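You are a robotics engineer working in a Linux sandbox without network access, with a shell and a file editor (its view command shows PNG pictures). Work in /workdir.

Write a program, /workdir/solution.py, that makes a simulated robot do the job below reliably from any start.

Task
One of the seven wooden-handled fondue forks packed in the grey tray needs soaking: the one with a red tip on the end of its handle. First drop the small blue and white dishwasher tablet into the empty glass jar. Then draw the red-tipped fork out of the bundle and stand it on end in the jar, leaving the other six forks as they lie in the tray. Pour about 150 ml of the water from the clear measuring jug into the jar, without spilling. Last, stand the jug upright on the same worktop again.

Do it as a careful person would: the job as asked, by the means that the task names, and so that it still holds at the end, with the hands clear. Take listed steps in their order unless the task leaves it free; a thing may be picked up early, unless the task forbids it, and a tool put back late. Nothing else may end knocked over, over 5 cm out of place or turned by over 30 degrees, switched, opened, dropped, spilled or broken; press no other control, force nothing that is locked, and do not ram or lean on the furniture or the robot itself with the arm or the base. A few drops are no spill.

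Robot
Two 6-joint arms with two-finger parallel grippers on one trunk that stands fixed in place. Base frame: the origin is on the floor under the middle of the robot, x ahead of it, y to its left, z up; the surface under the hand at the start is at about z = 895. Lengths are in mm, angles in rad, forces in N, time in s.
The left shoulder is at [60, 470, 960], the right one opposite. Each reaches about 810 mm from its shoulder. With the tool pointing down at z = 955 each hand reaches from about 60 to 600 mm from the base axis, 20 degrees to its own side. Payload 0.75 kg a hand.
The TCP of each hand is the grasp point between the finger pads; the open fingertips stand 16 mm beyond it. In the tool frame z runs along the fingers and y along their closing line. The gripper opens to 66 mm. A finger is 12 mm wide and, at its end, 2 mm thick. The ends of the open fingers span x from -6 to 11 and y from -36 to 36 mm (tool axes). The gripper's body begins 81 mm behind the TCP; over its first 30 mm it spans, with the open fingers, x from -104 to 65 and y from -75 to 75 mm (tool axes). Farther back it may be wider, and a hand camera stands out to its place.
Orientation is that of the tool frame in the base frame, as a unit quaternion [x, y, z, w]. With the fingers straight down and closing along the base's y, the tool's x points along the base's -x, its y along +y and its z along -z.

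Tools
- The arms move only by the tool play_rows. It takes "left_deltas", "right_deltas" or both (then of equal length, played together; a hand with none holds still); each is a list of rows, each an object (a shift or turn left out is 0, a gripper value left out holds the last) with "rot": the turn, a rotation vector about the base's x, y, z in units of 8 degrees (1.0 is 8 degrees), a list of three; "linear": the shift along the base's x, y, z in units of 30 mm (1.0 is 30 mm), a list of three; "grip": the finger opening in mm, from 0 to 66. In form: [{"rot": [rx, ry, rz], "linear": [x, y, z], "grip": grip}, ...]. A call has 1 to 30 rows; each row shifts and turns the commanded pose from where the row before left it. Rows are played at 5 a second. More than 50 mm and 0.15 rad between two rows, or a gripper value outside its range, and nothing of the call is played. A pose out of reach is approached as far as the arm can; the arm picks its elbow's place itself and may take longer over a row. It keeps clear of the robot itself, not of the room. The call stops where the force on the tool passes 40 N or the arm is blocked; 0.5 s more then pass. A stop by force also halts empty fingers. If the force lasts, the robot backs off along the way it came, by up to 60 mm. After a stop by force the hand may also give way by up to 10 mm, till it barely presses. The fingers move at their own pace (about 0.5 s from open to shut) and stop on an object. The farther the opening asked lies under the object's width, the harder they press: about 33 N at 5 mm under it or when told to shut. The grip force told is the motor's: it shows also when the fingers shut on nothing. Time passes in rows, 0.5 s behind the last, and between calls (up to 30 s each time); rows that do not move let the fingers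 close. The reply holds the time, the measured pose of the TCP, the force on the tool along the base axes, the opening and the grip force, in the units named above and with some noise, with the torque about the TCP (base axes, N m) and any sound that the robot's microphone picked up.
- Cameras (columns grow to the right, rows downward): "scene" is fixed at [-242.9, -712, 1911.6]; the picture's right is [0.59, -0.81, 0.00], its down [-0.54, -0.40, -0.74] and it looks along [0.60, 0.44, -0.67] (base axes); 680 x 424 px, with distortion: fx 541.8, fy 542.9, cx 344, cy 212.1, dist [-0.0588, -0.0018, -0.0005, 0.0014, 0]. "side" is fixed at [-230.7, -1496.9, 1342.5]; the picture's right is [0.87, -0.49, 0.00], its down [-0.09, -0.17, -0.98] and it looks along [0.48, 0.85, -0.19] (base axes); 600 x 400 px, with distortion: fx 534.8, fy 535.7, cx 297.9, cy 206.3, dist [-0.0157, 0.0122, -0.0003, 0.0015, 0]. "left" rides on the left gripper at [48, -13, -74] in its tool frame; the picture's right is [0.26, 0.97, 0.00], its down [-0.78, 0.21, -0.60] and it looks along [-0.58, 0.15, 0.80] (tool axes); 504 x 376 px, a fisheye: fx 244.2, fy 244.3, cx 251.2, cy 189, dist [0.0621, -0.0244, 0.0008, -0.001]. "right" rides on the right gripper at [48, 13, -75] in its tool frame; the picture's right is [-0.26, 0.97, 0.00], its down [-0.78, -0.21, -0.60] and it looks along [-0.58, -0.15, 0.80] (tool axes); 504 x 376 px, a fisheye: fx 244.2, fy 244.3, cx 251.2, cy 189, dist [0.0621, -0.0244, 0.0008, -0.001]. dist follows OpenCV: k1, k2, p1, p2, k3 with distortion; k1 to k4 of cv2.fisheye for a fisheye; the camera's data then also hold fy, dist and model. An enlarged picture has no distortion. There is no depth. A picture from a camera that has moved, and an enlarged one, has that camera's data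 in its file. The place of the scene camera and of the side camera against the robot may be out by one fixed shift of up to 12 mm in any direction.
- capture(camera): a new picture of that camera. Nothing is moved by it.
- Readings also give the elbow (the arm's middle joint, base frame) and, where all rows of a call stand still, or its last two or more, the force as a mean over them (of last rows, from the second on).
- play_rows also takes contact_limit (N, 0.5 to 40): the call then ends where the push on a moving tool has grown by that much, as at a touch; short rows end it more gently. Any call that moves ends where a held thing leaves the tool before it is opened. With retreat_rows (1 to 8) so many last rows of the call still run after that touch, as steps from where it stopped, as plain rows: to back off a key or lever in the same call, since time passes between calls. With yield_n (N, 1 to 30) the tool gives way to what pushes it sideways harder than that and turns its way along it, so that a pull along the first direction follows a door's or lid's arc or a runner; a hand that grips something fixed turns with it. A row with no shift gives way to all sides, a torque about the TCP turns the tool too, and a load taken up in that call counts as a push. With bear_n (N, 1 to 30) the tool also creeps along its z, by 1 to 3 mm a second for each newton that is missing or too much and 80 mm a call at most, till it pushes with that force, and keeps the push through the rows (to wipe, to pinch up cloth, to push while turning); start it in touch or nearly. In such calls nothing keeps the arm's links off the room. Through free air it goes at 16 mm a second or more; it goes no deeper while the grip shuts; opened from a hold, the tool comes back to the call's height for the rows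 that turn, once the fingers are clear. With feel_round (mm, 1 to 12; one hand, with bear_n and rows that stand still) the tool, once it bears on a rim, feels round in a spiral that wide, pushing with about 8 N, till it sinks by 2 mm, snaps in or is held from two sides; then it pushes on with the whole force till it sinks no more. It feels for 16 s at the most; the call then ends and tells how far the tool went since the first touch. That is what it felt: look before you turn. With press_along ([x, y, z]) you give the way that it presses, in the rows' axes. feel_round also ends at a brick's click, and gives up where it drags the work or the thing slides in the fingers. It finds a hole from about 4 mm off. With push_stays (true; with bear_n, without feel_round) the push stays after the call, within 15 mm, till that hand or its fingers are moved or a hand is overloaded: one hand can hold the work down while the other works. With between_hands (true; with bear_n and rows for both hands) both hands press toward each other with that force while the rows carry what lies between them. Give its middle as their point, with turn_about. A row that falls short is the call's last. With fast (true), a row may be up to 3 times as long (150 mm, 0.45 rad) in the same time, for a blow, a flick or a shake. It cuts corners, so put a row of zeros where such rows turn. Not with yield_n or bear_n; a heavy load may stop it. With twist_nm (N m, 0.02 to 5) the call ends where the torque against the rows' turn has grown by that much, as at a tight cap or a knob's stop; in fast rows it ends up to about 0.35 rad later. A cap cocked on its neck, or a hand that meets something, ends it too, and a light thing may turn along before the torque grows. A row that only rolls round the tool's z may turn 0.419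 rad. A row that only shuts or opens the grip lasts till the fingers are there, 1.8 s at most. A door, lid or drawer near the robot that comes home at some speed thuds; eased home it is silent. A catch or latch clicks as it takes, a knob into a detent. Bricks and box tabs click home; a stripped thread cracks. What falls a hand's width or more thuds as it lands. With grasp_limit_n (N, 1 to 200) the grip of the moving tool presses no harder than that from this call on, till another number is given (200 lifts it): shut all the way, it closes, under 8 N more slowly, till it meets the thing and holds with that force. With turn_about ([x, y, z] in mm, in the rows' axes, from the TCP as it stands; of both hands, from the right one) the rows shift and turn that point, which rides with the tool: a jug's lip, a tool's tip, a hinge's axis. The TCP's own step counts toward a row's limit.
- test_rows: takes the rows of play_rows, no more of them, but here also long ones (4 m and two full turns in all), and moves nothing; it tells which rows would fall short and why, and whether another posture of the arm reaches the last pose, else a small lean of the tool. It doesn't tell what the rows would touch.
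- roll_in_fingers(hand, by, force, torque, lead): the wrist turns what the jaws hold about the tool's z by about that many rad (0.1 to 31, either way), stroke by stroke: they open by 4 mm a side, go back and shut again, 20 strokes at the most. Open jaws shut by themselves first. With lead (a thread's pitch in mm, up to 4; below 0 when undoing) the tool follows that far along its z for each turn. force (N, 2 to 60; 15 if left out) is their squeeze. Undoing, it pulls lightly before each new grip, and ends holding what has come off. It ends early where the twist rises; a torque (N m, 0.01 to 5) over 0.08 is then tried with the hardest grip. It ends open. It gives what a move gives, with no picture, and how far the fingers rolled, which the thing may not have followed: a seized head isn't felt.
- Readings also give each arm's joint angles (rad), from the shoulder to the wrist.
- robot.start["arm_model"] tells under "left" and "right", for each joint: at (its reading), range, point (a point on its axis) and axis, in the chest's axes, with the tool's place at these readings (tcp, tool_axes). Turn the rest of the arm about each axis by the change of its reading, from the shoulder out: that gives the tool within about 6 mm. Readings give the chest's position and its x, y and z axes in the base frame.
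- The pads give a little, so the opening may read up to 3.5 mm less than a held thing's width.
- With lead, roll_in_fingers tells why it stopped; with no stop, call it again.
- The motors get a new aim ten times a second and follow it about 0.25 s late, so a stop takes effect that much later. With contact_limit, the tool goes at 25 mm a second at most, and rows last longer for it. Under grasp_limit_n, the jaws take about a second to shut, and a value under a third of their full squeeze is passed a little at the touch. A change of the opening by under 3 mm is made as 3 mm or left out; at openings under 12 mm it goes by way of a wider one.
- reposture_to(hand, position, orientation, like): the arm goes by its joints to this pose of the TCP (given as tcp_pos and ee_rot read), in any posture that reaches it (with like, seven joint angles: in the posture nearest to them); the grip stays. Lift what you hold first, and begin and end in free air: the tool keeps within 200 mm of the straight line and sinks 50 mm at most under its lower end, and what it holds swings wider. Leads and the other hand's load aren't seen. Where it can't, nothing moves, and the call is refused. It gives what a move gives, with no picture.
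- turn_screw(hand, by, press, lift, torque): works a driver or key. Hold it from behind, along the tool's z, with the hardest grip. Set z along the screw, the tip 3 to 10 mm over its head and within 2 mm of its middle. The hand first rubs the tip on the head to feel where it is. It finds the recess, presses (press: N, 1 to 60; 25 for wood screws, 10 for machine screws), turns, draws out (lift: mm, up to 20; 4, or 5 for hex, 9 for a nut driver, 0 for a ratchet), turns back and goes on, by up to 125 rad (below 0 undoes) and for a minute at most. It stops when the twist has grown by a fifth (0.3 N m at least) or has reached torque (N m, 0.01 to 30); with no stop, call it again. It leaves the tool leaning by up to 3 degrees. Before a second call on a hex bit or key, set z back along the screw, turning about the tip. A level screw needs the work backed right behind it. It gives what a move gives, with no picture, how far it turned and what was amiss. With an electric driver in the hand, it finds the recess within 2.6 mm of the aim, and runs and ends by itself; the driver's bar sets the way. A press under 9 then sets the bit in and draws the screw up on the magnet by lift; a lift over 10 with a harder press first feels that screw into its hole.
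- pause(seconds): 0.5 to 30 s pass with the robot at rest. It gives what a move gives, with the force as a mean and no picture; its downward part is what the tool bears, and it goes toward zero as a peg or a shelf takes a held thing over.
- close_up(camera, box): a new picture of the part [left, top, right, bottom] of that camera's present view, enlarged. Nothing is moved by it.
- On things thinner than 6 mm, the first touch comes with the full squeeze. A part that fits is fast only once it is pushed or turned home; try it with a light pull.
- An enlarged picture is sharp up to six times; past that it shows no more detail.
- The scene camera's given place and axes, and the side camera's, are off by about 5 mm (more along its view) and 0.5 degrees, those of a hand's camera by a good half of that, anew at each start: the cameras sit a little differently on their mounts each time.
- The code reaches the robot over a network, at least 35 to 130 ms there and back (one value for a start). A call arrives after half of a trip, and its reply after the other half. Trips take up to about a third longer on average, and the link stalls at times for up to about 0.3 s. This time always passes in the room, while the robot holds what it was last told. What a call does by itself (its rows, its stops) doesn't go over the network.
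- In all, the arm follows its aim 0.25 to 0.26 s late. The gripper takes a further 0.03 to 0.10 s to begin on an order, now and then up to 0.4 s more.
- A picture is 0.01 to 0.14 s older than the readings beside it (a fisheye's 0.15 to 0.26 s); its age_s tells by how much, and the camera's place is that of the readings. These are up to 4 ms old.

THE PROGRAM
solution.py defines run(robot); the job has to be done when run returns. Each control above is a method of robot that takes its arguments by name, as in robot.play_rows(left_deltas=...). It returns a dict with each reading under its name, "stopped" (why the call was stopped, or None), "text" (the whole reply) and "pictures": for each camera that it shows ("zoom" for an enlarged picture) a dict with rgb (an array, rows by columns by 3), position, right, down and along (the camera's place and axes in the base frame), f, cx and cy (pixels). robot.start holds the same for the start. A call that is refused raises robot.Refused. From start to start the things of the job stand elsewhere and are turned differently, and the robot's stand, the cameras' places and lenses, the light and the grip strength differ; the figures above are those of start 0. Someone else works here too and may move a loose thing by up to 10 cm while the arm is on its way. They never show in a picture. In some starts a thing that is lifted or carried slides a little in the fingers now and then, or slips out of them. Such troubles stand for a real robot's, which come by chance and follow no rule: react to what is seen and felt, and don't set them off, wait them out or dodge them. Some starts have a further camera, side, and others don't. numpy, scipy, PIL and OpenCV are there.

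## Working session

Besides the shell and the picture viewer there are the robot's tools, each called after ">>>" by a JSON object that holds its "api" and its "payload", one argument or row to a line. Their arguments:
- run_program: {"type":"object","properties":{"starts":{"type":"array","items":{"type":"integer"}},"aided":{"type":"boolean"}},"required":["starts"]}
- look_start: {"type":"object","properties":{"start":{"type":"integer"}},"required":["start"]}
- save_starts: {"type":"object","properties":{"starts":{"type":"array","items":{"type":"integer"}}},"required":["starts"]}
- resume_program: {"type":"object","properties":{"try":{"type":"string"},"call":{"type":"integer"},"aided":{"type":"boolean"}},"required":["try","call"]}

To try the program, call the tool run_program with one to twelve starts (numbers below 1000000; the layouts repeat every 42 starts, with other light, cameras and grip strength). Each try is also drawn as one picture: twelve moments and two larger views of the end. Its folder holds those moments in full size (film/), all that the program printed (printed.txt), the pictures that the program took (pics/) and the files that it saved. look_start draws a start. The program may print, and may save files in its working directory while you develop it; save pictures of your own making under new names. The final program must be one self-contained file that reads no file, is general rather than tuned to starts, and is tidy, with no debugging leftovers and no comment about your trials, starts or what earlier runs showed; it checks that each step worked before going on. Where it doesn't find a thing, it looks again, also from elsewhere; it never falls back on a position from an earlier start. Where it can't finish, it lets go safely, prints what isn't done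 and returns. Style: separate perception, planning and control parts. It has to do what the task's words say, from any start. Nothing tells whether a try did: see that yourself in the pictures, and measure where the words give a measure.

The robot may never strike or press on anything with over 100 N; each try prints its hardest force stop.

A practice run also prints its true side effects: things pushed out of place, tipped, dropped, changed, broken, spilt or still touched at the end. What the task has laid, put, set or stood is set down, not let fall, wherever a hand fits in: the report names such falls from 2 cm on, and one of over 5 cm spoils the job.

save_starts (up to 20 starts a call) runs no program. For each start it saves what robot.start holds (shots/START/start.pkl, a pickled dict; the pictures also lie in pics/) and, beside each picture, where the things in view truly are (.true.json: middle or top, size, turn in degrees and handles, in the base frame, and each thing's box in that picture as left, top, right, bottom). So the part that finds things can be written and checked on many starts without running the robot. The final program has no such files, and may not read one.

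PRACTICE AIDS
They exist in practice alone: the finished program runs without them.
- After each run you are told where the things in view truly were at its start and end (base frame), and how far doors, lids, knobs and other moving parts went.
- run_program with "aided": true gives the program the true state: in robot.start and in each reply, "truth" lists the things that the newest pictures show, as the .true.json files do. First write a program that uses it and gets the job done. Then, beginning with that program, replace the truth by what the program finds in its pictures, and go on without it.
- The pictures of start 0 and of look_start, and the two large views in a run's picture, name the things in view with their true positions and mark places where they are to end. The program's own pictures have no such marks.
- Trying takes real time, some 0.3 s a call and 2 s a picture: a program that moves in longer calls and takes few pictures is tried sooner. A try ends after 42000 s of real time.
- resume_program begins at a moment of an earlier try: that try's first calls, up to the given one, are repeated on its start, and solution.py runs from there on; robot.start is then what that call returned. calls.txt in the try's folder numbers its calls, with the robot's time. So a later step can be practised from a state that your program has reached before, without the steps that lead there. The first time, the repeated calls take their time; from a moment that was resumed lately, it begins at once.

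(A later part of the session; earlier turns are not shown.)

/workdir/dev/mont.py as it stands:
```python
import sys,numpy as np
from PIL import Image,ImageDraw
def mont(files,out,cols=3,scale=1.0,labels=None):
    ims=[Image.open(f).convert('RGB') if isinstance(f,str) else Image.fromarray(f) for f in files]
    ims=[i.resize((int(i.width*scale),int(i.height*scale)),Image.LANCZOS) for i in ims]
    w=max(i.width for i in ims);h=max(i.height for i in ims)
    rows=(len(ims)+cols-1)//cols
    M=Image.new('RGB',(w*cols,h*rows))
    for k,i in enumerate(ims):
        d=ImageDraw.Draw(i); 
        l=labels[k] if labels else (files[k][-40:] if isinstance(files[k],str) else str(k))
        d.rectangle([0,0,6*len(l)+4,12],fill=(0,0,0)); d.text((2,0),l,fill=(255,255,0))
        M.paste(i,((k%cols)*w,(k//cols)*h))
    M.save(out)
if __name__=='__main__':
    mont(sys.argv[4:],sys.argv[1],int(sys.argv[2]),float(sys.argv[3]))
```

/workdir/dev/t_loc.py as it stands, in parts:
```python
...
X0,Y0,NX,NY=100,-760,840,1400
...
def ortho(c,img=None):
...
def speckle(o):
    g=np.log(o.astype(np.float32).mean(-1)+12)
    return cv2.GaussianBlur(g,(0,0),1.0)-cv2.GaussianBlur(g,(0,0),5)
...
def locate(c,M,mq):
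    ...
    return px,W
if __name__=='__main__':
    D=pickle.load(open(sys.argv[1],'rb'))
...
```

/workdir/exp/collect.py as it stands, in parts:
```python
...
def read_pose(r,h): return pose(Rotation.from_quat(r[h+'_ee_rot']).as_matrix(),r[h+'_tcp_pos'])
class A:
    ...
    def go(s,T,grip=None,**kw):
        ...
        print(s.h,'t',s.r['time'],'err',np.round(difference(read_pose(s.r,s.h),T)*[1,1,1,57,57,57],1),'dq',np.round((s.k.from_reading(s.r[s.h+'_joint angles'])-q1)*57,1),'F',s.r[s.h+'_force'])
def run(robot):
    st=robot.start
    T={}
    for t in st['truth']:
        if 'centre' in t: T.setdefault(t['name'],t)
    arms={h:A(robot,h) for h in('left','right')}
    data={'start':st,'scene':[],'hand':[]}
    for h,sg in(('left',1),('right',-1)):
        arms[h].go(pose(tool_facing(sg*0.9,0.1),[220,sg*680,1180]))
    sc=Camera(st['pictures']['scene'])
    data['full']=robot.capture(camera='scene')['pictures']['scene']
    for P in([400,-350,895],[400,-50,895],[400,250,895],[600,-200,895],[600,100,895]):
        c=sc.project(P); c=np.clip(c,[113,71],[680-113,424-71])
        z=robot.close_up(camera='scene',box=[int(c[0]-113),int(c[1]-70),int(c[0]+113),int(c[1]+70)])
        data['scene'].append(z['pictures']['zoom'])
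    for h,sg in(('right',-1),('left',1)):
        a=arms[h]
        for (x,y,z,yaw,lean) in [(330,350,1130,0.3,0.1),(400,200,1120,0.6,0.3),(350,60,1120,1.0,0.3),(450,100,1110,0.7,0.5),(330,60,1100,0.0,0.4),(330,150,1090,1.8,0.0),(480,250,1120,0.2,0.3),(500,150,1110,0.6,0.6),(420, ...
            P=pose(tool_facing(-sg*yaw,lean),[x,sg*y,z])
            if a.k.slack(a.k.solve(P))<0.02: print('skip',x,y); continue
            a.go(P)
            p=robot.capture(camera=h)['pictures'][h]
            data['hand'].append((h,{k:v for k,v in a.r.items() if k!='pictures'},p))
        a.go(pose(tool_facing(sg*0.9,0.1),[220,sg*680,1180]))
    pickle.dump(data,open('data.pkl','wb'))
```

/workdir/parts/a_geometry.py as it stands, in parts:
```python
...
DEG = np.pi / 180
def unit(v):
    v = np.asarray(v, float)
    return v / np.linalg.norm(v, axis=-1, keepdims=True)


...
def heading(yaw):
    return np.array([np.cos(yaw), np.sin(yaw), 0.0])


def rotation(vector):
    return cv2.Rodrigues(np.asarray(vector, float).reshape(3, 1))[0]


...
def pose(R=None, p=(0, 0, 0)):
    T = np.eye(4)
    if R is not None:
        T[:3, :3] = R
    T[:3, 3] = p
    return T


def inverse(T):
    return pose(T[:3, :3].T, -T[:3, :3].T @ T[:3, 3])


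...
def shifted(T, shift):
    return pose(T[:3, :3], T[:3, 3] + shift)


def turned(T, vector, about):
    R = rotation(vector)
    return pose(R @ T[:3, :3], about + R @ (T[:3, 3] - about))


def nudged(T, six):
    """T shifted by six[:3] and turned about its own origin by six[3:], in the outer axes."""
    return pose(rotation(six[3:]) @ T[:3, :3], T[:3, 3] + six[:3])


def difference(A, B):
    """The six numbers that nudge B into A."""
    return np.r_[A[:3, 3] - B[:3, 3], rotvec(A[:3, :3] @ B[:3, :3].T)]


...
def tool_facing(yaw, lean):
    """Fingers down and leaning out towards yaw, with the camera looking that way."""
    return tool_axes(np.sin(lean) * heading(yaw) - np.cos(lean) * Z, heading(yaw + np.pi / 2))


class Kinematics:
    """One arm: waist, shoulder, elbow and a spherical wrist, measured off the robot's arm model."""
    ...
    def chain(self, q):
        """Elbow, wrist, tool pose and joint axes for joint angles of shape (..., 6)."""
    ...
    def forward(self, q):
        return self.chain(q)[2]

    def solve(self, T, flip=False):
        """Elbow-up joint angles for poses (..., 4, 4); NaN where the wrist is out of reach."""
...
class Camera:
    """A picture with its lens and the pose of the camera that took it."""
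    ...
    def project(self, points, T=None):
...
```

View /workdir/out/map.png

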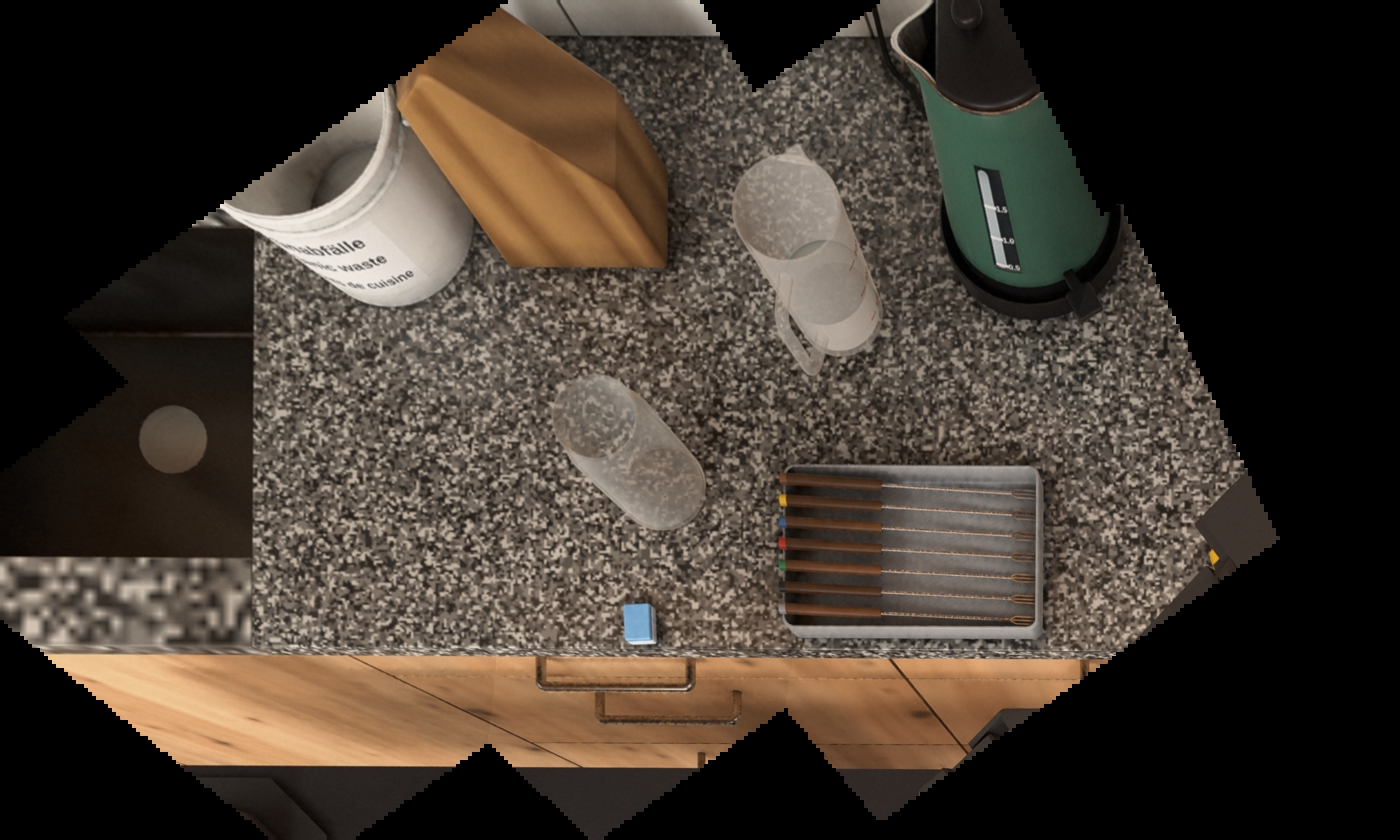

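```bash
cd /workdir; cat > dev/t_ba.py <<'E'
import pickle,numpy as np,time,sys
exec(open('parts/a_geometry.py').read())
np.set_printoptions(precision=2,suppress=True,linewidth=160)
D=pickle.load(open('runs/008_start5/data.pkl','rb')); res=pickle.load(open('out/loc.pkl','rb'))
TOP=895.
sc=Camera(D['full']); S0=sc.T.copy()
W6=np.array([1,1,1,.01,.01,.01])
cams=[Camera(p) for h,r,p in D['hand']]
obs=[]
for (h,r,T,told,(px,W)) in res:
    k=np.linspace(0,len(px)-1,60).astype(int)
    obs.append((px[k],(W[k]-S0[:3,3])@S0[:3,:3]))
def f(x):
    S=turned(S0,[x[0]*.01,x[1]*.01,0],np.array([450,-100,TOP]))
    out=[]
    for i,(c,(px,d)) in enumerate(zip(cams,obs)):
        dd=d@S[:3,:3].T; W=S[:3,3]+dd*((TOP-S[2,3])/dd[:,2:])
        out.append((c.project(W,nudged(res[i][2],x[2+6*i:8+6*i]*W6))-px).ravel())
    return np.concatenate(out)
r=optimize.least_squares(f,np.zeros(2+6*len(res)),loss='soft_l1',f_scale=0.2,max_nfev=30)
print('scene tilt deg',r.x[:2]*.573,'rms',np.sqrt(np.mean(r.fun**2)),np.sqrt(np.mean(f(0*r.x)**2)), 'sd',np.sqrt(np.diag(np.linalg.inv(r.jac.T@r.jac)))[:8]*.15)
Ts=[nudged(res[i][2],r.x[2+6*i:8+6*i]*W6) for i in range(len(res))]
st=D['start']
K={h:Kinematics(st['arm_model'][h],np.array(st['chest position'])) for h in('left','right')}
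def rp(r,h): return pose(Rotation.from_quat(r[h+'_ee_rot']).as_matrix(),r[h+'_tcp_pos'])
def model(x,h,r,told,mode):
    k=K[h]; Tr=rp(r,h); q=k.solve(Tr); y=x[4:].reshape(2,-1)[int(h=='left')]
    el,wr,T,ax=k.chain(q)
    out=heading(q[0])
    t2=((el-k.shoulder)@out*1.0+(wr-k.shoulder)@out*1.0+(T[:3,3]-k.shoulder)@out*0.5)/1000
    t3=((wr-el)@out+(T[:3,3]-el)@out*.5)/450
    t5=np.cross(T[:3,2],-Z)@ax[4]; t4=np.cross(T[:3,2],-Z)@ax[3]
    dq=np.zeros(6)
    if 'j' in mode: dq+=y[6:12]*.01
    if 's' in mode: dq+=np.array([0,y[12]*t2,y[13]*t3,y[14]*t4,y[15]*t5,0])*.01
    T=k.forward(q+dq)@pose(rotation(y[3:6]*.01),y[:3])@inverse(Tr)@told
    c=np.array([450,-100,TOP])
    T=turned(T,[0,0,x[2]*.01],c); T[:3,3]=c+(T[:3,3]-c)*(1+x[3]*.01)+[x[0],x[1],0]
    return T
for mode in('','j','js'):
    def g(x): return np.concatenate([difference(model(x,h,r_,told,mode),T)/[1,1,1,.004,.004,.004] for (h,r_,_,told,_),T in zip(res,Ts)]+[x*0.03])
    s=optimize.least_squares(g,np.zeros(4+32))
    e=s.fun[:6*len(res)].reshape(-1,6)*[1,1,1,.23,.23,.23]
    print(mode,'rms',np.sqrt((e**2).mean(0)),'world',s.x[:4]); print(s.x[4:].reshape(2,-1)*np.r_[1,1,1,[.573]*13])
print(e)
E
python3 dev/t_ba.py
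```

```text
scene tilt deg [0.22 0.13] rms 0.13857888167373286 0.15850685415079196 sd [0.02 0.02 0.19 0.24 0.16 0.05 0.06 0.03]
 rms [0.86 0.88 0.64 0.5  0.36 0.2 ] world [ 12.   -11.64  -0.69  -0.16]
[[ 3.75 -0.   -0.51 -0.43  0.7   5.    0.   -0.    0.   -0.    0.   -0.   -0.    0.    0.   -0.  ]
 [-0.32  0.41  0.71  1.01  0.47 -2.66  0.    0.    0.    0.    0.    0.    0.    0.    0.    0.  ]]
j rms [0.27 0.18 0.54 0.07 0.04 0.03] world [ 14.   -13.35  -0.96  -0.16]
[[ 1.2   0.32 -2.04 -0.12 -0.06  2.45  0.06 -0.05  0.35  0.43  0.56  2.45  0.    0.    0.    0.  ]
 [-1.41  0.72  1.11 -0.05 -0.05 -1.15  0.49 -0.57  0.61 -1.35  0.52 -1.15  0.    0.    0.    0.  ]]
js rms [0.25 0.21 0.5  0.05 0.03 0.03] world [ 13.5  -13.08  -0.86  -0.16]
[[ 1.22  0.31 -2.08 -0.11 -0.05  2.45 -0.    0.03  0.33  0.45  0.58  2.45 -0.06 -0.01 -0.01 -0.1 ]
 [-1.46  0.76  2.22 -0.01 -0.11 -1.1   0.51 -0.05 -1.44 -1.33  0.85 -1.1  -0.47  1.56  0.27 -0.09]]
[[-0.19 -0.29  0.08 -0.07  0.   -0.03]
 [ 0.2   0.08  0.06 -0.03  0.03  0.02]
 [ 0.28  0.11  0.08  0.03  0.06 -0.  ]
 [-0.01  0.1   0.23  0.03  0.02  0.01]
 [ 0.19  0.3   0.46  0.    0.    0.02]
 [ 0.24  0.06 -0.12  0.04  0.05 -0.04]
 [-0.17  0.01 -0.07 -0.02 -0.06  0.04]
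 [-0.21  0.18 -0.23  0.02  0.02  0.02]
 [-0.2  -0.08 -0.48 -0.01 -0.04 -0.01]
 [-0.15 -0.18  0.09 -0.06  0.01 -0.01]
 [ 0.16 -0.42 -0.5  -0.08  0.04  0.01]
 [-0.09 -0.24 -0.16  0.05  0.01  0.03]
 [-0.01 -0.17 -0.11  0.06 -0.02 -0.06]
 [ 0.33  0.03  0.34  0.02 -0.   -0.02]
 [-0.54  0.2  -1.19  0.07 -0.03 -0.02]
 [-0.19  0.07  0.15  0.03 -0.06  0.01]
 [ 0.1   0.26  0.75 -0.08 -0.06  0.04]
 [ 0.49  0.35 -0.17  0.03  0.01  0.02]
 [ 0.11 -0.08  1.32 -0.02  0.    0.02]
 [-0.36 -0.28 -0.37 -0.08 -0.03  0.  ]]
```

```bash
cd /workdir; python3 - <<'E'
s=open('exp/collect.py').read()
open('exp/base.py','w').write(s[:s.index('def run(')])
E
cat > exp/fric.py <<'E'
def run(robot):
    st=robot.start
    a=A(robot,'right'); log=[]
    def step(q,tag,extra=0):
        T=a.k.forward(q); d=difference(T,a.cmd)
        r=robot.play_rows(right_deltas=[{'linear':list(d[:3]/30),'rot':list(d[3:]/(8*DEG))}]+[{}]*extra); a.cmd=T
        qr=a.k.solve(read_pose(r,'right'))
        log.append((tag,r['time'],q.copy(),qr,r['right_force'],r['right_moment']))
    for n,P in enumerate([pose(tool_facing(0.3,0.1),[300,-400,1100]),pose(tool_facing(0.7,0.5),[480,-100,1110])]):
        a.go(P); q0=a.k.solve(P); q=q0.copy()
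        sg=np.array([1,-1,1,1,1,1])
        for s,m,inc in((1,10,0.4),(-1,16,0.4),(1,16,0.25)):
            for i in range(m):
                q=q+sg*s*inc*DEG; step(q,n)
            for i in range(3): step(q,n,extra=i*3)
    pickle.dump(log,open('log.pkl','wb'))
E
cat parts/a_geometry.py exp/base.py exp/fric.py > solution.py; python3 -c "import matplotlib; print(matplotlib.__version__)"
```

```text
Traceback (most recent call last):
  File "<string>", line 1, in <module>
    import matplotlib; print(matplotlib.__version__)
    ^^^^^^^^^^^^^^^^^
ModuleNotFoundError: No module named 'matplotlib'
```

>>> {"api": "run_program", "payload": {
  "starts": [13]
}}

```text
start 13: the program ran to its end; ended at 97 s after 104 calls; force stops 0; side effects: none; picture: runs/009_start13/film.png
truly, at the start (base frame, mm): dishwasher tablet middle [307.0, 82.0, 902.0], turned -28.0 degrees; empty jar middle [486.0, 76.0, 957.0], turned 126.0 degrees; fondue fork middle [320.0, -84.0, 916.0], turned -90.0 degrees; empty jar top [486.0, 76.0, 901.0], turned 126.0 degrees; measuring jug middle [543.0, -155.0, 965.0], turned -20.0 degrees; right worktop top [430.0, -300.0, 895.0], turned -90.0 degrees; fondue fork middle [299.0, -84.0, 916.0], turned -90.0 degrees; fondue fork middle [341.0, -84.0, 916.0], turned -90.0 degrees; thermometer button middle [316.0, -632.0, 917.0], slid to -0.0 (shut 0.0, open 5.0); probe thermometer middle [352.0, -731.0, 904.0], turned -160.0 degrees; kettle switch middle [553.0, -488.0, 933.0], turned to 0.0 degrees (shut 0.0, open 14.0); kettle lid middle [651.0, -435.0, 1110.0], turned to -0.0 degrees (shut 0.0, open 82.0); tap spout middle [605.0, 640.0, 1033.0], turned to 0.0 degrees (shut -25.0, open 55.0); kettle middle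 [650.0, -463.0, 1009.0], turned -90.0 degrees; top utensil drawer middle [445.0, -555.0, 796.0], slid to 0.0 (shut 0.0, open 410.0); kettle base middle [650.0, -432.0, 906.0], turned -90.0 degrees
truly, at the end (base frame, mm): dishwasher tablet middle [307.0, 82.0, 902.0], turned -28.0 degrees; empty jar middle [486.0, 76.0, 957.0], turned 126.0 degrees; fondue fork middle [320.0, -84.0, 916.0], turned -90.0 degrees; empty jar top [486.0, 76.0, 901.0], turned 126.0 degrees; measuring jug middle [543.0, -155.0, 965.0], turned -20.0 degrees; right worktop top [430.0, -300.0, 895.0], turned -90.0 degrees; fondue fork middle [299.0, -84.0, 916.0], turned -90.0 degrees; fondue fork middle [341.0, -84.0, 916.0], turned -90.0 degrees; fondue fork middle [383.0, -84.0, 916.0], turned -90.0 degrees; fondue fork middle [362.0, -84.0, 916.0], turned -90.0 degrees; fork tray middle [320.0, -87.0, 910.0], turned 0.0 degrees; wooden block middle [660.0, 15.0, 1005.0], turned -90.0 degrees; fondue fork middle [278.0, -84.0, 916.0], turned -90.0 degrees; fondue fork middle [257.0, -84.0, 916.0], turned -90.0 degrees; top cutlery drawer middle [445.0, 25.0, 796.0], slid to 0.0 (shut 0.0, open 410.0); tap spout middle [605.0, 640.0, 1033.0], turned to 0.0 degrees (shut -25.0, open 55.0)
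truly, parts that move: thermometer button slides from 0 (shut) to 5 (open) mm: -0 at the start, -0 to -0 on the way, -0 at the end; kettle switch turns from 0 (shut) to 14 (open) degrees: 0 at the start, 0 to 0 on the way, 0 at the end; kettle lid turns from 0 (shut) to 82 (open) degrees: -0 at the start, -0 to -0 on the way, -0 at the end; tap spout turns from -25 (shut) to 55 (open) degrees: 0 at the start, 0 to 0 on the way, 0 at the end; top utensil drawer slides from 0 (shut) to 410 (open) mm: 0 at the start, 0 to 0 on the way, 0 at the end; top cutlery drawer slides from 0 (shut) to 410 (open) mm: 0 at the start, 0 to 0 on the way, 0 at the end
right t 1.6 err [ 2.7  1.5 -3.  -0.3  0.8 -0.2] dq [ 0.2  1.1 -0.3  0.   0.2  0.3] F [13.2, 2.3, 9.1]
right t 50.4 err [-2.1 -4.2 -7.9 -0.5  0.6  0. ] dq [-0.2 -0.9  2.8  0.1 -1.  -0.2] F [-16.2, -15.1, -9.7]
```

```bash
cd /workdir; cat > dev/plot.py <<'E'
import numpy as np,cv2
COL=[(200,0,0),(0,130,0),(0,0,220),(200,120,0),(150,0,150),(0,150,150),(90,90,90)]
def plot(series,size=(500,300),title='',dots=True):
    W,H=size; im=np.full((H,W,3),255,np.uint8)
    xs=np.concatenate([np.asarray(s[0],float) for s in series]);ys=np.concatenate([np.asarray(s[1],float) for s in series])
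    x0,x1,y0,y1=np.nanmin(xs),np.nanmax(xs),np.nanmin(ys),np.nanmax(ys); x1+=1e-9;y1+=1e-9
    f=lambda x,y:(int(45+(x-x0)/(x1-x0)*(W-55)),int(H-20-(y-y0)/(y1-y0)*(H-40)))
    for t in np.linspace(0,1,5):
        y=y0+t*(y1-y0);x=x0+t*(x1-x0)
        cv2.line(im,f(x0,y),f(x1,y),(225,225,225));cv2.line(im,f(x,y0),f(x,y1),(225,225,225))
        cv2.putText(im,'%.3g'%y,(0,f(x0,y)[1]+4),0,0.38,(0,0,0));cv2.putText(im,'%.4g'%x,(f(x,y0)[0]-18,H-4),0,0.38,(0,0,0))
    for k,(x,y) in enumerate(series):
        P=[f(a,b) for a,b in zip(x,y) if np.isfinite(a) and np.isfinite(b)]
        for a,b in zip(P,P[1:]): cv2.line(im,a,b,COL[k%7],1,cv2.LINE_AA)
        if dots:
            for a in P: cv2.circle(im,a,2,COL[k%7],-1)
    cv2.putText(im,title,(50,12),0,0.45,(0,0,0))
    return im
E
python3 - <<'E'
import pickle,numpy as np,sys
sys.path.insert(0,'dev')
from plot import *; from mont import mont
L=pickle.load(open('runs/009_start13/log.pkl','rb'))
ims=[]
for n in(0,1):
    l=[x for x in L if x[0]==n]; c=np.array([x[2] for x in l])*57.3; r=np.array([x[3] for x in l])*57.3
    for j in range(6):
        i=np.arange(len(l)); ims.append(plot([(i,c[:,j]-c[0,j]),(i,r[:,j]-c[0,j])],(480,260),f'pose{n} J{j+1} cmd red, read green'))
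mont(ims,'out/m.png',3,labels=['']*12)
E
```

```text
(no output)
```

View /workdir/out/m.png

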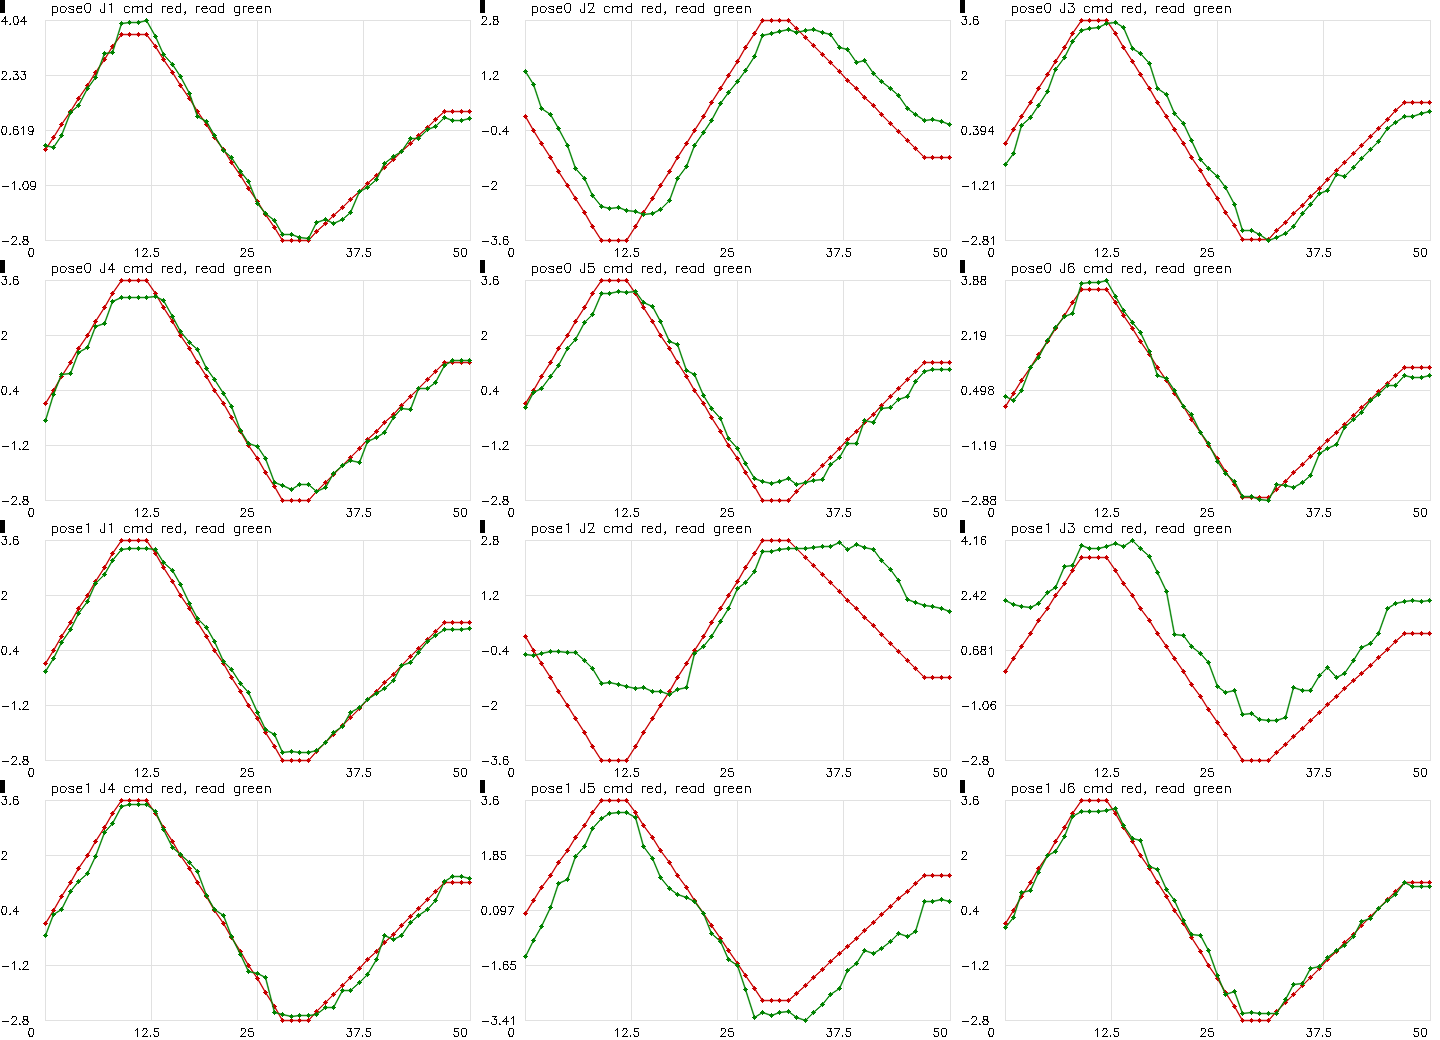

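```bash
cd /workdir; cat > exp/fric.py <<'E'
def run(robot):
    st=robot.start
    a=A(robot,'right'); log=[]
    def step(d,tag,n=1,extra=0,**kw):
        d=np.array(d,float)
        r=robot.play_rows(right_deltas=[{'linear':list(d/30/n)}]*n+[{}]*extra,**kw); a.cmd=shifted(a.cmd,d)
        log.append((tag,r['time'],a.cmd.copy(),read_pose(r,'right'),r['right_force'],r['right_moment'],r['stopped']))
    a.go(pose(tool_facing(0.3,0.1),[320,-400,1100]))
    a.go(pose(tool_facing(1.57,0.2),[330,-380,1060]))
    for i in range(12): step([0,0,-0.02],0)
    for i in range(12): step([0,0,-3],1)
    for i in range(12): step([0.5,0,0],2)
    for i in range(12): step([-0.5,0,0],3,n=4,extra=2)
    for i in range(6):
        step([0,0,30],4,n=3); step([0,0,-30],4,n=6,extra=2)
    for i in range(6):
        step([0,0,30],5,n=3); step([0,0,-30],5,n=3,contact_limit=15)
    pickle.dump(log,open('log.pkl','wb'))
E
cat parts/a_geometry.py exp/base.py exp/fric.py > solution.py
```

```text
(no output)
```

>>> {"api": "run_program", "payload": {
  "starts": [13],
  "aided": true
}}

```text
start 13: the program ran to its end; ended at 93 s after 74 calls; force stops 0; side effects: none; picture: runs/010_start13/film.png
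truly, at the start (base frame, mm): dishwasher tablet middle [307.0, 82.0, 902.0], turned -28.0 degrees; empty jar middle [486.0, 76.0, 957.0], turned 126.0 degrees; fondue fork middle [320.0, -84.0, 916.0], turned -90.0 degrees; empty jar top [486.0, 76.0, 901.0], turned 126.0 degrees; measuring jug middle [543.0, -155.0, 965.0], turned -20.0 degrees; right worktop top [430.0, -300.0, 895.0], turned -90.0 degrees; fondue fork middle [299.0, -84.0, 916.0], turned -90.0 degrees; fondue fork middle [341.0, -84.0, 916.0], turned -90.0 degrees; thermometer button middle [316.0, -632.0, 917.0], slid to -0.0 (shut 0.0, open 5.0); probe thermometer middle [352.0, -731.0, 904.0], turned -160.0 degrees; kettle switch middle [553.0, -488.0, 933.0], turned to 0.0 degrees (shut 0.0, open 14.0); kettle lid middle [651.0, -435.0, 1110.0], turned to -0.0 degrees (shut 0.0, open 82.0); tap spout middle [605.0, 640.0, 1033.0], turned to 0.0 degrees (shut -25.0, open 55.0); kettle middle [650.0, -463.0, 1009.0], turned -90.0 degrees; top utensil drawer middle [445.0, -555.0, 796.0], slid to 0.0 (shut 0.0, open 410.0); kettle base middle [650.0, -432.0, 906.0], turned -90.0 degrees
truly, at the end (base frame, mm): dishwasher tablet middle [307.0, 82.0, 902.0], turned -28.0 degrees; empty jar middle [486.0, 76.0, 957.0], turned 126.0 degrees; fondue fork middle [320.0, -84.0, 916.0], turned -90.0 degrees; empty jar top [486.0, 76.0, 901.0], turned 126.0 degrees; measuring jug middle [543.0, -155.0, 965.0], turned -20.0 degrees; right worktop top [430.0, -300.0, 895.0], turned -90.0 degrees; fondue fork middle [299.0, -84.0, 916.0], turned -90.0 degrees; fondue fork middle [341.0, -84.0, 916.0], turned -90.0 degrees; kettle switch middle [553.0, -488.0, 933.0], turned to 0.0 degrees (shut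 0.0, open 14.0); top utensil drawer middle [445.0, -555.0, 796.0], slid to 0.0 (shut 0.0, open 410.0); probe thermometer middle [352.0, -731.0, 904.0], turned -160.0 degrees; fork tray middle [320.0, -87.0, 910.0], turned 0.0 degrees; kettle middle [650.0, -463.0, 1009.0], turned -90.0 degrees; kettle lid middle [651.0, -435.0, 1110.0], turned to -0.0 degrees (shut 0.0, open 82.0); kettle base middle [650.0, -432.0, 906.0], turned -90.0 degrees; fondue fork middle [362.0, -84.0, 916.0], turned -90.0 degrees
truly, parts that move: thermometer button slides from 0 (shut) to 5 (open) mm: -0 at the start, -0 to -0 on the way, -0 at the end; kettle switch turns from 0 (shut) to 14 (open) degrees: 0 at the start, 0 to 0 on the way, 0 at the end; kettle lid turns from 0 (shut) to 82 (open) degrees: -0 at the start, -0 to -0 on the way, -0 at the end; tap spout turns from -25 (shut) to 55 (open) degrees: 0 at the start, 0 to 0 on the way, 0 at the end; top utensil drawer slides from 0 (shut) to 410 (open) mm: 0 at the start, 0 to 0 on the way, 0 at the end
right t 1.6 err [ 3.4  0.2 -3.8 -0.2  0.8 -0.4] dq [-0.2  1.1 -0.3  0.1  0.1  0.1] F [13.4, 2.1, 8.8]
right t 4.8 err [-0.7 -1.5  3.6  0.5 -0.1  0. ] dq [-0.5 -0.3 -0.3  0.4  0.6 -0.5] F [0.6, 0.6, 6.8]
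```

```bash
cd /workdir; python3 - <<'E'
import pickle,numpy as np,sys,glob
exec(open('parts/a_geometry.py').read())
np.set_printoptions(precision=1,suppress=True,linewidth=200)
L=pickle.load(open(sorted(glob.glob('runs/*/log.pkl'))[-1],'rb'))
for n in range(6):
    l=[x for x in L if x[0]==n]
    e=np.array([difference(x[3],x[2]) for x in l])*[1,1,1,57,57,57]
    print(n,[x[6] for x in l if x[6]],'dt',np.diff([x[1] for x in l])[:3]); print(e.T[:3]); print(np.array([x[4] for x in l]).T[2])
E
```

```text
0 [] dt [0.7 0.8 0.8]
[[-0.7 -0.8 -0.9 -0.9 -1.  -1.  -1.2 -1.2 -1.2 -1.2 -1.2 -1.1]
 [-1.5 -1.5 -1.9 -1.9 -1.9 -1.9 -1.9 -1.9 -1.9 -1.9 -1.9 -1.8]
 [ 3.3  3.1  3.   2.8  2.6  2.5  2.3  2.3  2.2  2.1  1.9  1.9]]
[6.6 5.9 6.4 4.8 4.7 4.  4.5 3.9 3.4 2.8 2.8 2.5]
1 [] dt [0.8 0.7 0.8]
[[-0.7 -0.9 -1.  -1.3 -1.7 -1.  -0.5 -0.5 -0.6 -0.2  0.1 -0.3]
 [-1.7 -1.5 -1.5 -1.5 -1.5 -1.5 -1.1 -1.  -1.1 -1.1 -1.5 -1.6]
 [ 3.8  3.6  3.7  3.3  3.3  4.   4.6  4.6  4.5  4.4  5.   4.1]]
[7.1 6.4 7.3 7.2 7.5 7.3 6.7 7.7 6.7 6.9 6.9 7.3]
2 [] dt [0.8 0.8 0.7]
[[-0.8 -1.4 -1.8 -2.1 -2.5 -3.  -3.3 -3.6 -4.  -4.  -4.3 -4.3]
 [-1.6 -1.6 -1.2 -1.2 -1.1 -1.1 -1.1 -1.  -1.  -1.7 -1.7 -1.6]
 [ 3.8  3.6  3.5  2.7  2.5  2.4  1.6  1.3  0.4  0.6  0.8  0.2]]
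[ 7.2  6.5  5.   0.6  2.5  2.2  1.2 -0.1 -3.  -5.6 -4.7 -4.5]
3 [] dt [1.8 1.8 1.7]
[[-3.4 -2.6 -1.8 -1.1 -0.6 -0.2  0.2  0.6  0.6  0.6  1.   1.3]
 [-1.5 -1.4 -1.2 -1.2 -1.2 -0.5 -0.5 -0.5 -0.6 -0.7 -0.7 -0.6]
 [ 0.6  0.7  0.8  0.8  0.8  0.9  0.7  0.6  0.1 -0.6 -0.7 -0.9]]
[-3.6 -2.  -2.1  1.4  0.9  0.9  2.5  0.2  6.7  4.9  2.   4. ]
4 [] dt [2.2 1.2 2.2]
[[ 0.1  1.9 -0.2  0.7  0.6  0.8 -0.3  0.4  0.   0.9  0.2  1.5]
 [-0.4 -0.2 -0.1 -0.8 -0.1 -0.5 -0.2 -0.6 -0.2 -0.4 -0.1 -0.9]
 [-9.   1.3 -8.4  0.2 -7.9  0.4 -7.2  0.5 -6.8  0.4 -7.7  1. ]]
[-9.7  5.3 -9.3  5.2 -8.7  6.1 -8.6  5.7 -8.8  7.1 -8.   6.2]
5 [] dt [1.8 1.2 1.8]
[[ 1.1  2.3 -0.2  0.4  0.3  1.2  0.1  0.4  0.2  0.3 -0.1  0.6]
 [-0.1  0.4  0.6 -0.4 -0.5 -0.7 -0.3 -1.  -0.8 -1.3 -0.4 -0.3]
 [-6.5  3.4 -8.2  0.  -6.   2.5 -5.6  1.9 -7.1  0.6 -6.6  2.7]]
[-8.3  7.  -8.9  6.6 -8.6  6.6 -8.5  6.3 -8.8  6.7 -8.2  6.3]
```

```bash
cd /workdir; cat > exp/prof.py <<'E'
def run(robot):
    st=robot.start
    T={}
    for t in st['truth']:
        if 'centre' in t: T.setdefault(t['name'],t)
    arms={h:A(robot,h) for h in('left','right')}
    for h,sg in(('right',-1),):
        arms[h].go(pose(tool_facing(sg*1.5,0.1),[60,sg*750,1250]))
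    out={}
    for cam in('side','scene'):
        c=Camera(st['pictures'][cam]); W,H=c.size
        for n in('measuring jug','empty jar'):
            u=c.project(T[n]['centre']); w=W/11;h=H/11
            out[cam,n]=robot.close_up(camera=cam,box=[int(u[0]-w),int(u[1]-h),int(u[0]+w),int(u[1]+h)])['pictures']['zoom']
    arms['right'].go(pose(tool_facing(0.0,0.1),[330,-400,1150]))
    a=arms['right']
    a.go(pose(tool_facing(1.35,0.5),[520,-360,1010]))
    p=robot.capture(camera='right')['pictures']['right']; out['hand']=p
    c=Camera(p); u=c.project(T['measuring jug']['centre'])
    out['handzoom']=robot.close_up(camera='right',box=[int(u[0]-90),int(u[1]-90),int(u[0]+90),int(u[1]+90)])['pictures']['zoom']
    pickle.dump(out,open('prof.pkl','wb'))
E
cat parts/a_geometry.py exp/base.py exp/prof.py > solution.py
```

```text
(no output)
```

>>> {"api": "run_program", "payload": {
  "starts": [5],
  "aided": true
}}

```text
start 5: the program ran to its end; ended at 13 s after 9 calls; force stops 0; side effects: none; picture: runs/011_start5/film.png
truly, at the start (base frame, mm): dishwasher tablet middle [302.0, 8.0, 902.0], turned -87.0 degrees; empty jar middle [440.0, -12.0, 957.0], turned -103.0 degrees; fondue fork middle [370.0, -265.0, 916.0], turned -90.0 degrees; empty jar top [440.0, -12.0, 901.0], turned -103.0 degrees; measuring jug middle [593.0, -184.0, 965.0], turned -9.0 degrees; right worktop top [480.0, -250.0, 895.0], turned -90.0 degrees; fondue fork middle [349.0, -265.0, 916.0], turned -90.0 degrees; fondue fork middle [391.0, -265.0, 916.0], turned -90.0 degrees; thermometer button middle [366.0, -582.0, 917.0], slid to -0.0 (shut 0.0, open 5.0); probe thermometer middle [402.0, -681.0, 904.0], turned -160.0 degrees; fork tray middle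 [370.0, -268.0, 910.0], turned 0.0 degrees; fondue fork middle [307.0, -265.0, 916.0], turned -90.0 degrees; fondue fork middle [328.0, -265.0, 916.0], turned -90.0 degrees; fondue fork middle [412.0, -265.0, 916.0], turned -90.0 degrees; fondue fork middle [433.0, -265.0, 916.0], turned -90.0 degrees; kettle switch middle [603.0, -438.0, 933.0], turned to 0.0 degrees (shut 0.0, open 14.0)
truly, at the end (base frame, mm): dishwasher tablet middle [302.0, 8.0, 902.0], turned -87.0 degrees; empty jar middle [440.0, -12.0, 957.0], turned -103.0 degrees; fondue fork middle [370.0, -265.0, 916.0], turned -90.0 degrees; empty jar top [440.0, -12.0, 901.0], turned -103.0 degrees; measuring jug middle [593.0, -184.0, 965.0], turned -9.0 degrees; right worktop top [480.0, -250.0, 895.0], turned -90.0 degrees; fondue fork middle [349.0, -265.0, 916.0], turned -90.0 degrees; fondue fork middle [391.0, -265.0, 916.0], turned -90.0 degrees; kettle switch middle [603.0, -438.0, 933.0], turned to 0.0 degrees (shut 0.0, open 14.0); fondue fork middle [433.0, -265.0, 916.0], turned -90.0 degrees; kettle middle [700.0, -413.0, 1009.0], turned -90.0 degrees; fondue fork middle [412.0, -265.0, 916.0], turned -90.0 degrees; fork tray middle [370.0, -268.0, 910.0], turned 0.0 degrees; kettle lid middle [701.0, -385.0, 1110.0], turned to -0.0 degrees (shut 0.0, open 82.0); kettle base middle [700.0, -382.0, 906.0], turned -90.0 degrees; fondue fork middle [328.0, -265.0, 916.0], turned -90.0 degrees
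truly, parts that move: thermometer button slides from 0 (shut) to 5 (open) mm: -0 at the start, -0 to -0 on the way, -0 at the end; kettle switch turns from 0 (shut) to 14 (open) degrees: 0 at the start, 0 to 0 on the way, 0 at the end; tap spout turns from -25 (shut) to 55 (open) degrees: 0 at the start, 0 to 0 on the way, 0 at the end; kettle lid turns from 0 (shut) to 82 (open) degrees: -0 at the start, -0 to -0 on the way, -0 at the end
right t 3.6 err [-0.7 -1.4 -1.1 -0.3 -0.1 -0.1] dq [-0.3  0.1  0.2  0.2 -0.4 -0.2] F [0.6, 12.2, -19.0]
right t 8.4 err [ 2.1  0.2 -3.4 -0.3  0.7  0.1] dq [-0.   0.7 -0.1 -0.2  0.2 -0.1] F [12.8, 3.4, 11.9]
right t 12.3 err [-6.4 -0.3 -3.5  0.6  1.2  0.2] dq [-0.3 -0.3  1.2  0.6  0.5 -0.3] F [-17.5, -0.1, -3.6]
```

```bash
cd /workdir; R=$(ls -d runs/*|tail -1); python3 dev/mont.py out/m.png 3 1 $(ls $R/pics/*.png | grep -v 000_)
```

```text
(no output)
```

View /workdir/out/m.png

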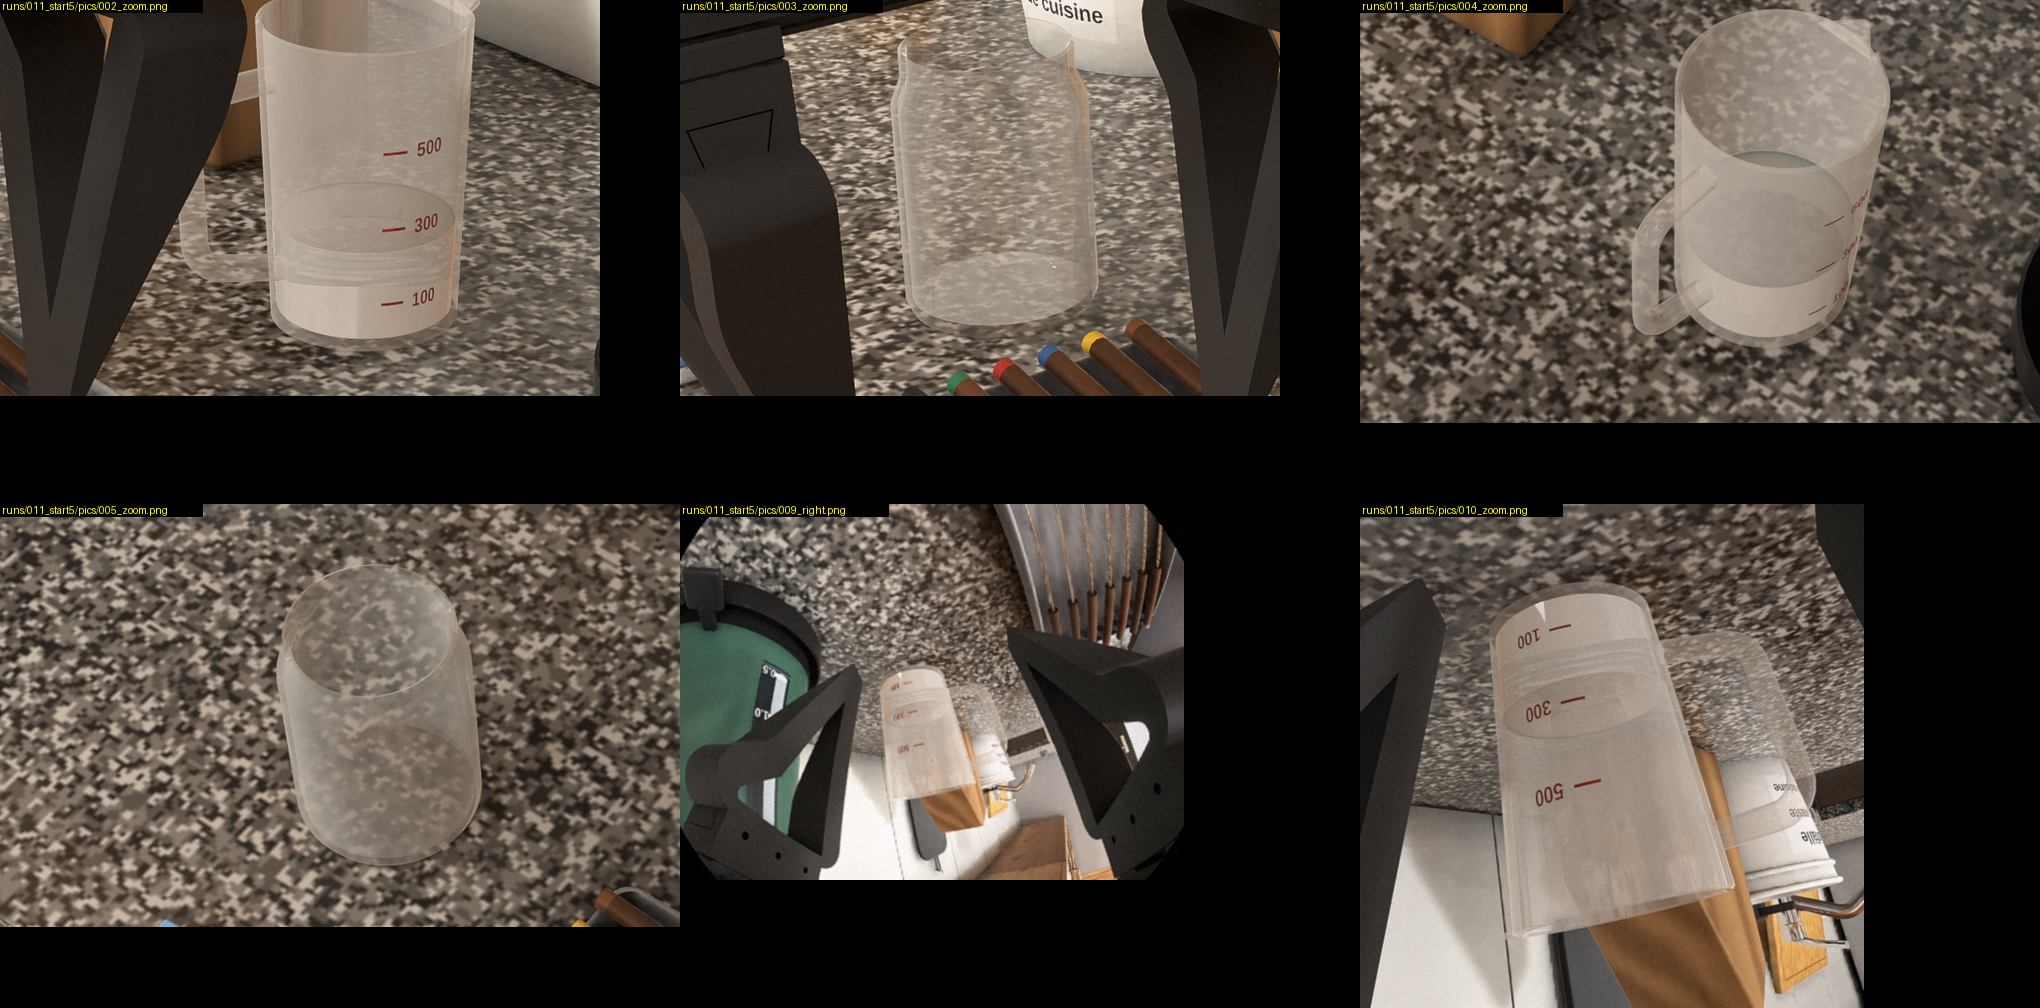

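```bash
cd /workdir; cat > dev/t_prof.py <<'E'
import sys; sys.path.insert(0,'dev'); __name__='x'
exec(open('dev/t_loc.py').read())
from mont import mont
np.set_printoptions(precision=2,suppress=True,linewidth=160)
D=pickle.load(open('runs/008_start5/data.pkl','rb')); Pr=pickle.load(open('runs/011_start5/prof.pkl','rb'))
S0=Camera(D['full']).T; S=turned(S0,[0.22*DEG,0.13*DEG,0],np.array([450,-100,TOP]))
cams=[Camera(p) for p in D['scene']]
best=np.zeros((NX,NY),np.float32); M=np.zeros((NX,NY),np.float32)
for c in cams:
    c.T=S
    o,q=ortho(c); k=cv2.distanceTransform((q>0).astype(np.uint8),cv2.DIST_L2,3)
    w=k>best; M[w]=speckle(o)[w]; best[w]=k[w]
V={k:Camera(p) for k,p in Pr.items()}
for k,c in V.items():
    if k[0]=='scene': c.T=S
locate(V['hand'],M,best); V['handzoom'].T=V['hand'].T
sd=Camera(D['start']['pictures']['side'])
locate(V['side','empty jar'],M,best); print(difference(V['side','empty jar'].T,sd.T))
locate(V['side','measuring jug'],M,best); print(difference(V['side','measuring jug'].T,sd.T))
H=[Camera(p) for h,r,p in D['hand']]
for i in (1,2,3,7,8,12): locate(H[i],M,best); V['h',i]=H[i]
pickle.dump({k:c.__dict__ for k,c in V.items()},open('out/V.pkl','wb'))
E
python3 dev/t_prof.py; cat > dev/t_wire.py <<'E'
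import sys,pickle; sys.path.insert(0,'dev')
exec(open('parts/a_geometry.py').read())
from mont import mont
V={}
for k,d in pickle.load(open('out/V.pkl','rb')).items():
    c=Camera.__new__(Camera); c.__dict__=d; V[k]=c
def plane_view(c,o,u,v,ur,vr,s=4):
    a,b=np.meshgrid(np.arange(ur[0]*s,ur[1]*s)/s,np.arange(vr[1]*s,vr[0]*s,-1)/s)
    uv=c.project(o+a[...,None]*u+b[...,None]*v).astype(np.float32)
    im=cv2.remap(c.rgb,uv[...,0],uv[...,1],cv2.INTER_CUBIC)
    for t in range(-200,200,10):
        x=int((t-ur[0])*s);y=int((vr[1]-t)*s)
        for t2 in range(-200,200,10): cv2.circle(im,(x,int((vr[1]-t2)*s)),1,(0,255,255),-1)
        if t%20==0:
            cv2.putText(im,str(t),(x-10,10),0,0.35,(255,255,0));cv2.putText(im,str(t),(0,y+3),0,0.35,(255,255,0))
    return im
if __name__=='__main__':
    o=np.array([593+11.4*0.99+12.5,-184-1.8-10,895.]); u=heading(-9.5*DEG)
    ims=[plane_view(V[k],o,u,Z,(-100,75),(-20,160)) for k in('handzoom',('side','measuring jug'),('scene','measuring jug'))]
    o=np.array([440+12.5,-12-10,895.])
    for k in(('side','empty jar'),('scene','empty jar')):
        d=o-V[k].position; ims.append(plane_view(V[k],o,unit(np.cross(d,Z)),Z,(-70,70),(-40,150)))
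    ims.append(plane_view(V['scene','measuring jug'],np.array([593+11.4*0.99+12.5,-184-1.8-10,1035.]),u,np.cross(Z,u),(-80,80),(-80,80)))
    mont(ims,'out/m.png',3,labels=['']*9)
E
python3 dev/t_wire.py
```

```text
    86 46 ncc 0.76 rms 0.52    97 93 ncc 0.98 rms 0.13    145 142 ncc 0.98 rms 0.12    112 92 ncc 0.81 rms 0.38    183 183 ncc 0.83 rms 0.28    282 282 ncc 0.84 rms 0.28[-0.83 -2.07 -4.11 -0.    0.   -0.01]
    64 35 ncc 0.79 rms 0.27    81 72 ncc 0.82 rms 0.30    122 122 ncc 0.82 rms 0.40[ 0.32 -1.66 -4.47 -0.    0.   -0.01]
    196 159 ncc 0.79 rms 0.28    330 314 ncc 0.94 rms 0.20    504 494 ncc 0.94 rms 0.17    170 143 ncc 0.80 rms 0.31    300 290 ncc 0.92 rms 0.17    468 460 ncc 0.92 rms 0.16    145 134 ncc 0.77 rms 0.26    269 266 ncc 0.93 rms 0.13    425 422 ncc 0.93 rms 0.12    109 91 ncc 0.76 rms 0.23    188 185 ncc 0.93 rms 0.11    305 304 ncc 0.93 rms 0.10    191 81 ncc 0.81 rms 0.21    183 169 ncc 0.96 rms 0.14    283 275 ncc 0.95 rms 0.16    165 135 ncc 0.90 rms 0.15    266 263 ncc 0.95 rms 0.12    414 412 ncc 0.96 rms 0.12
```

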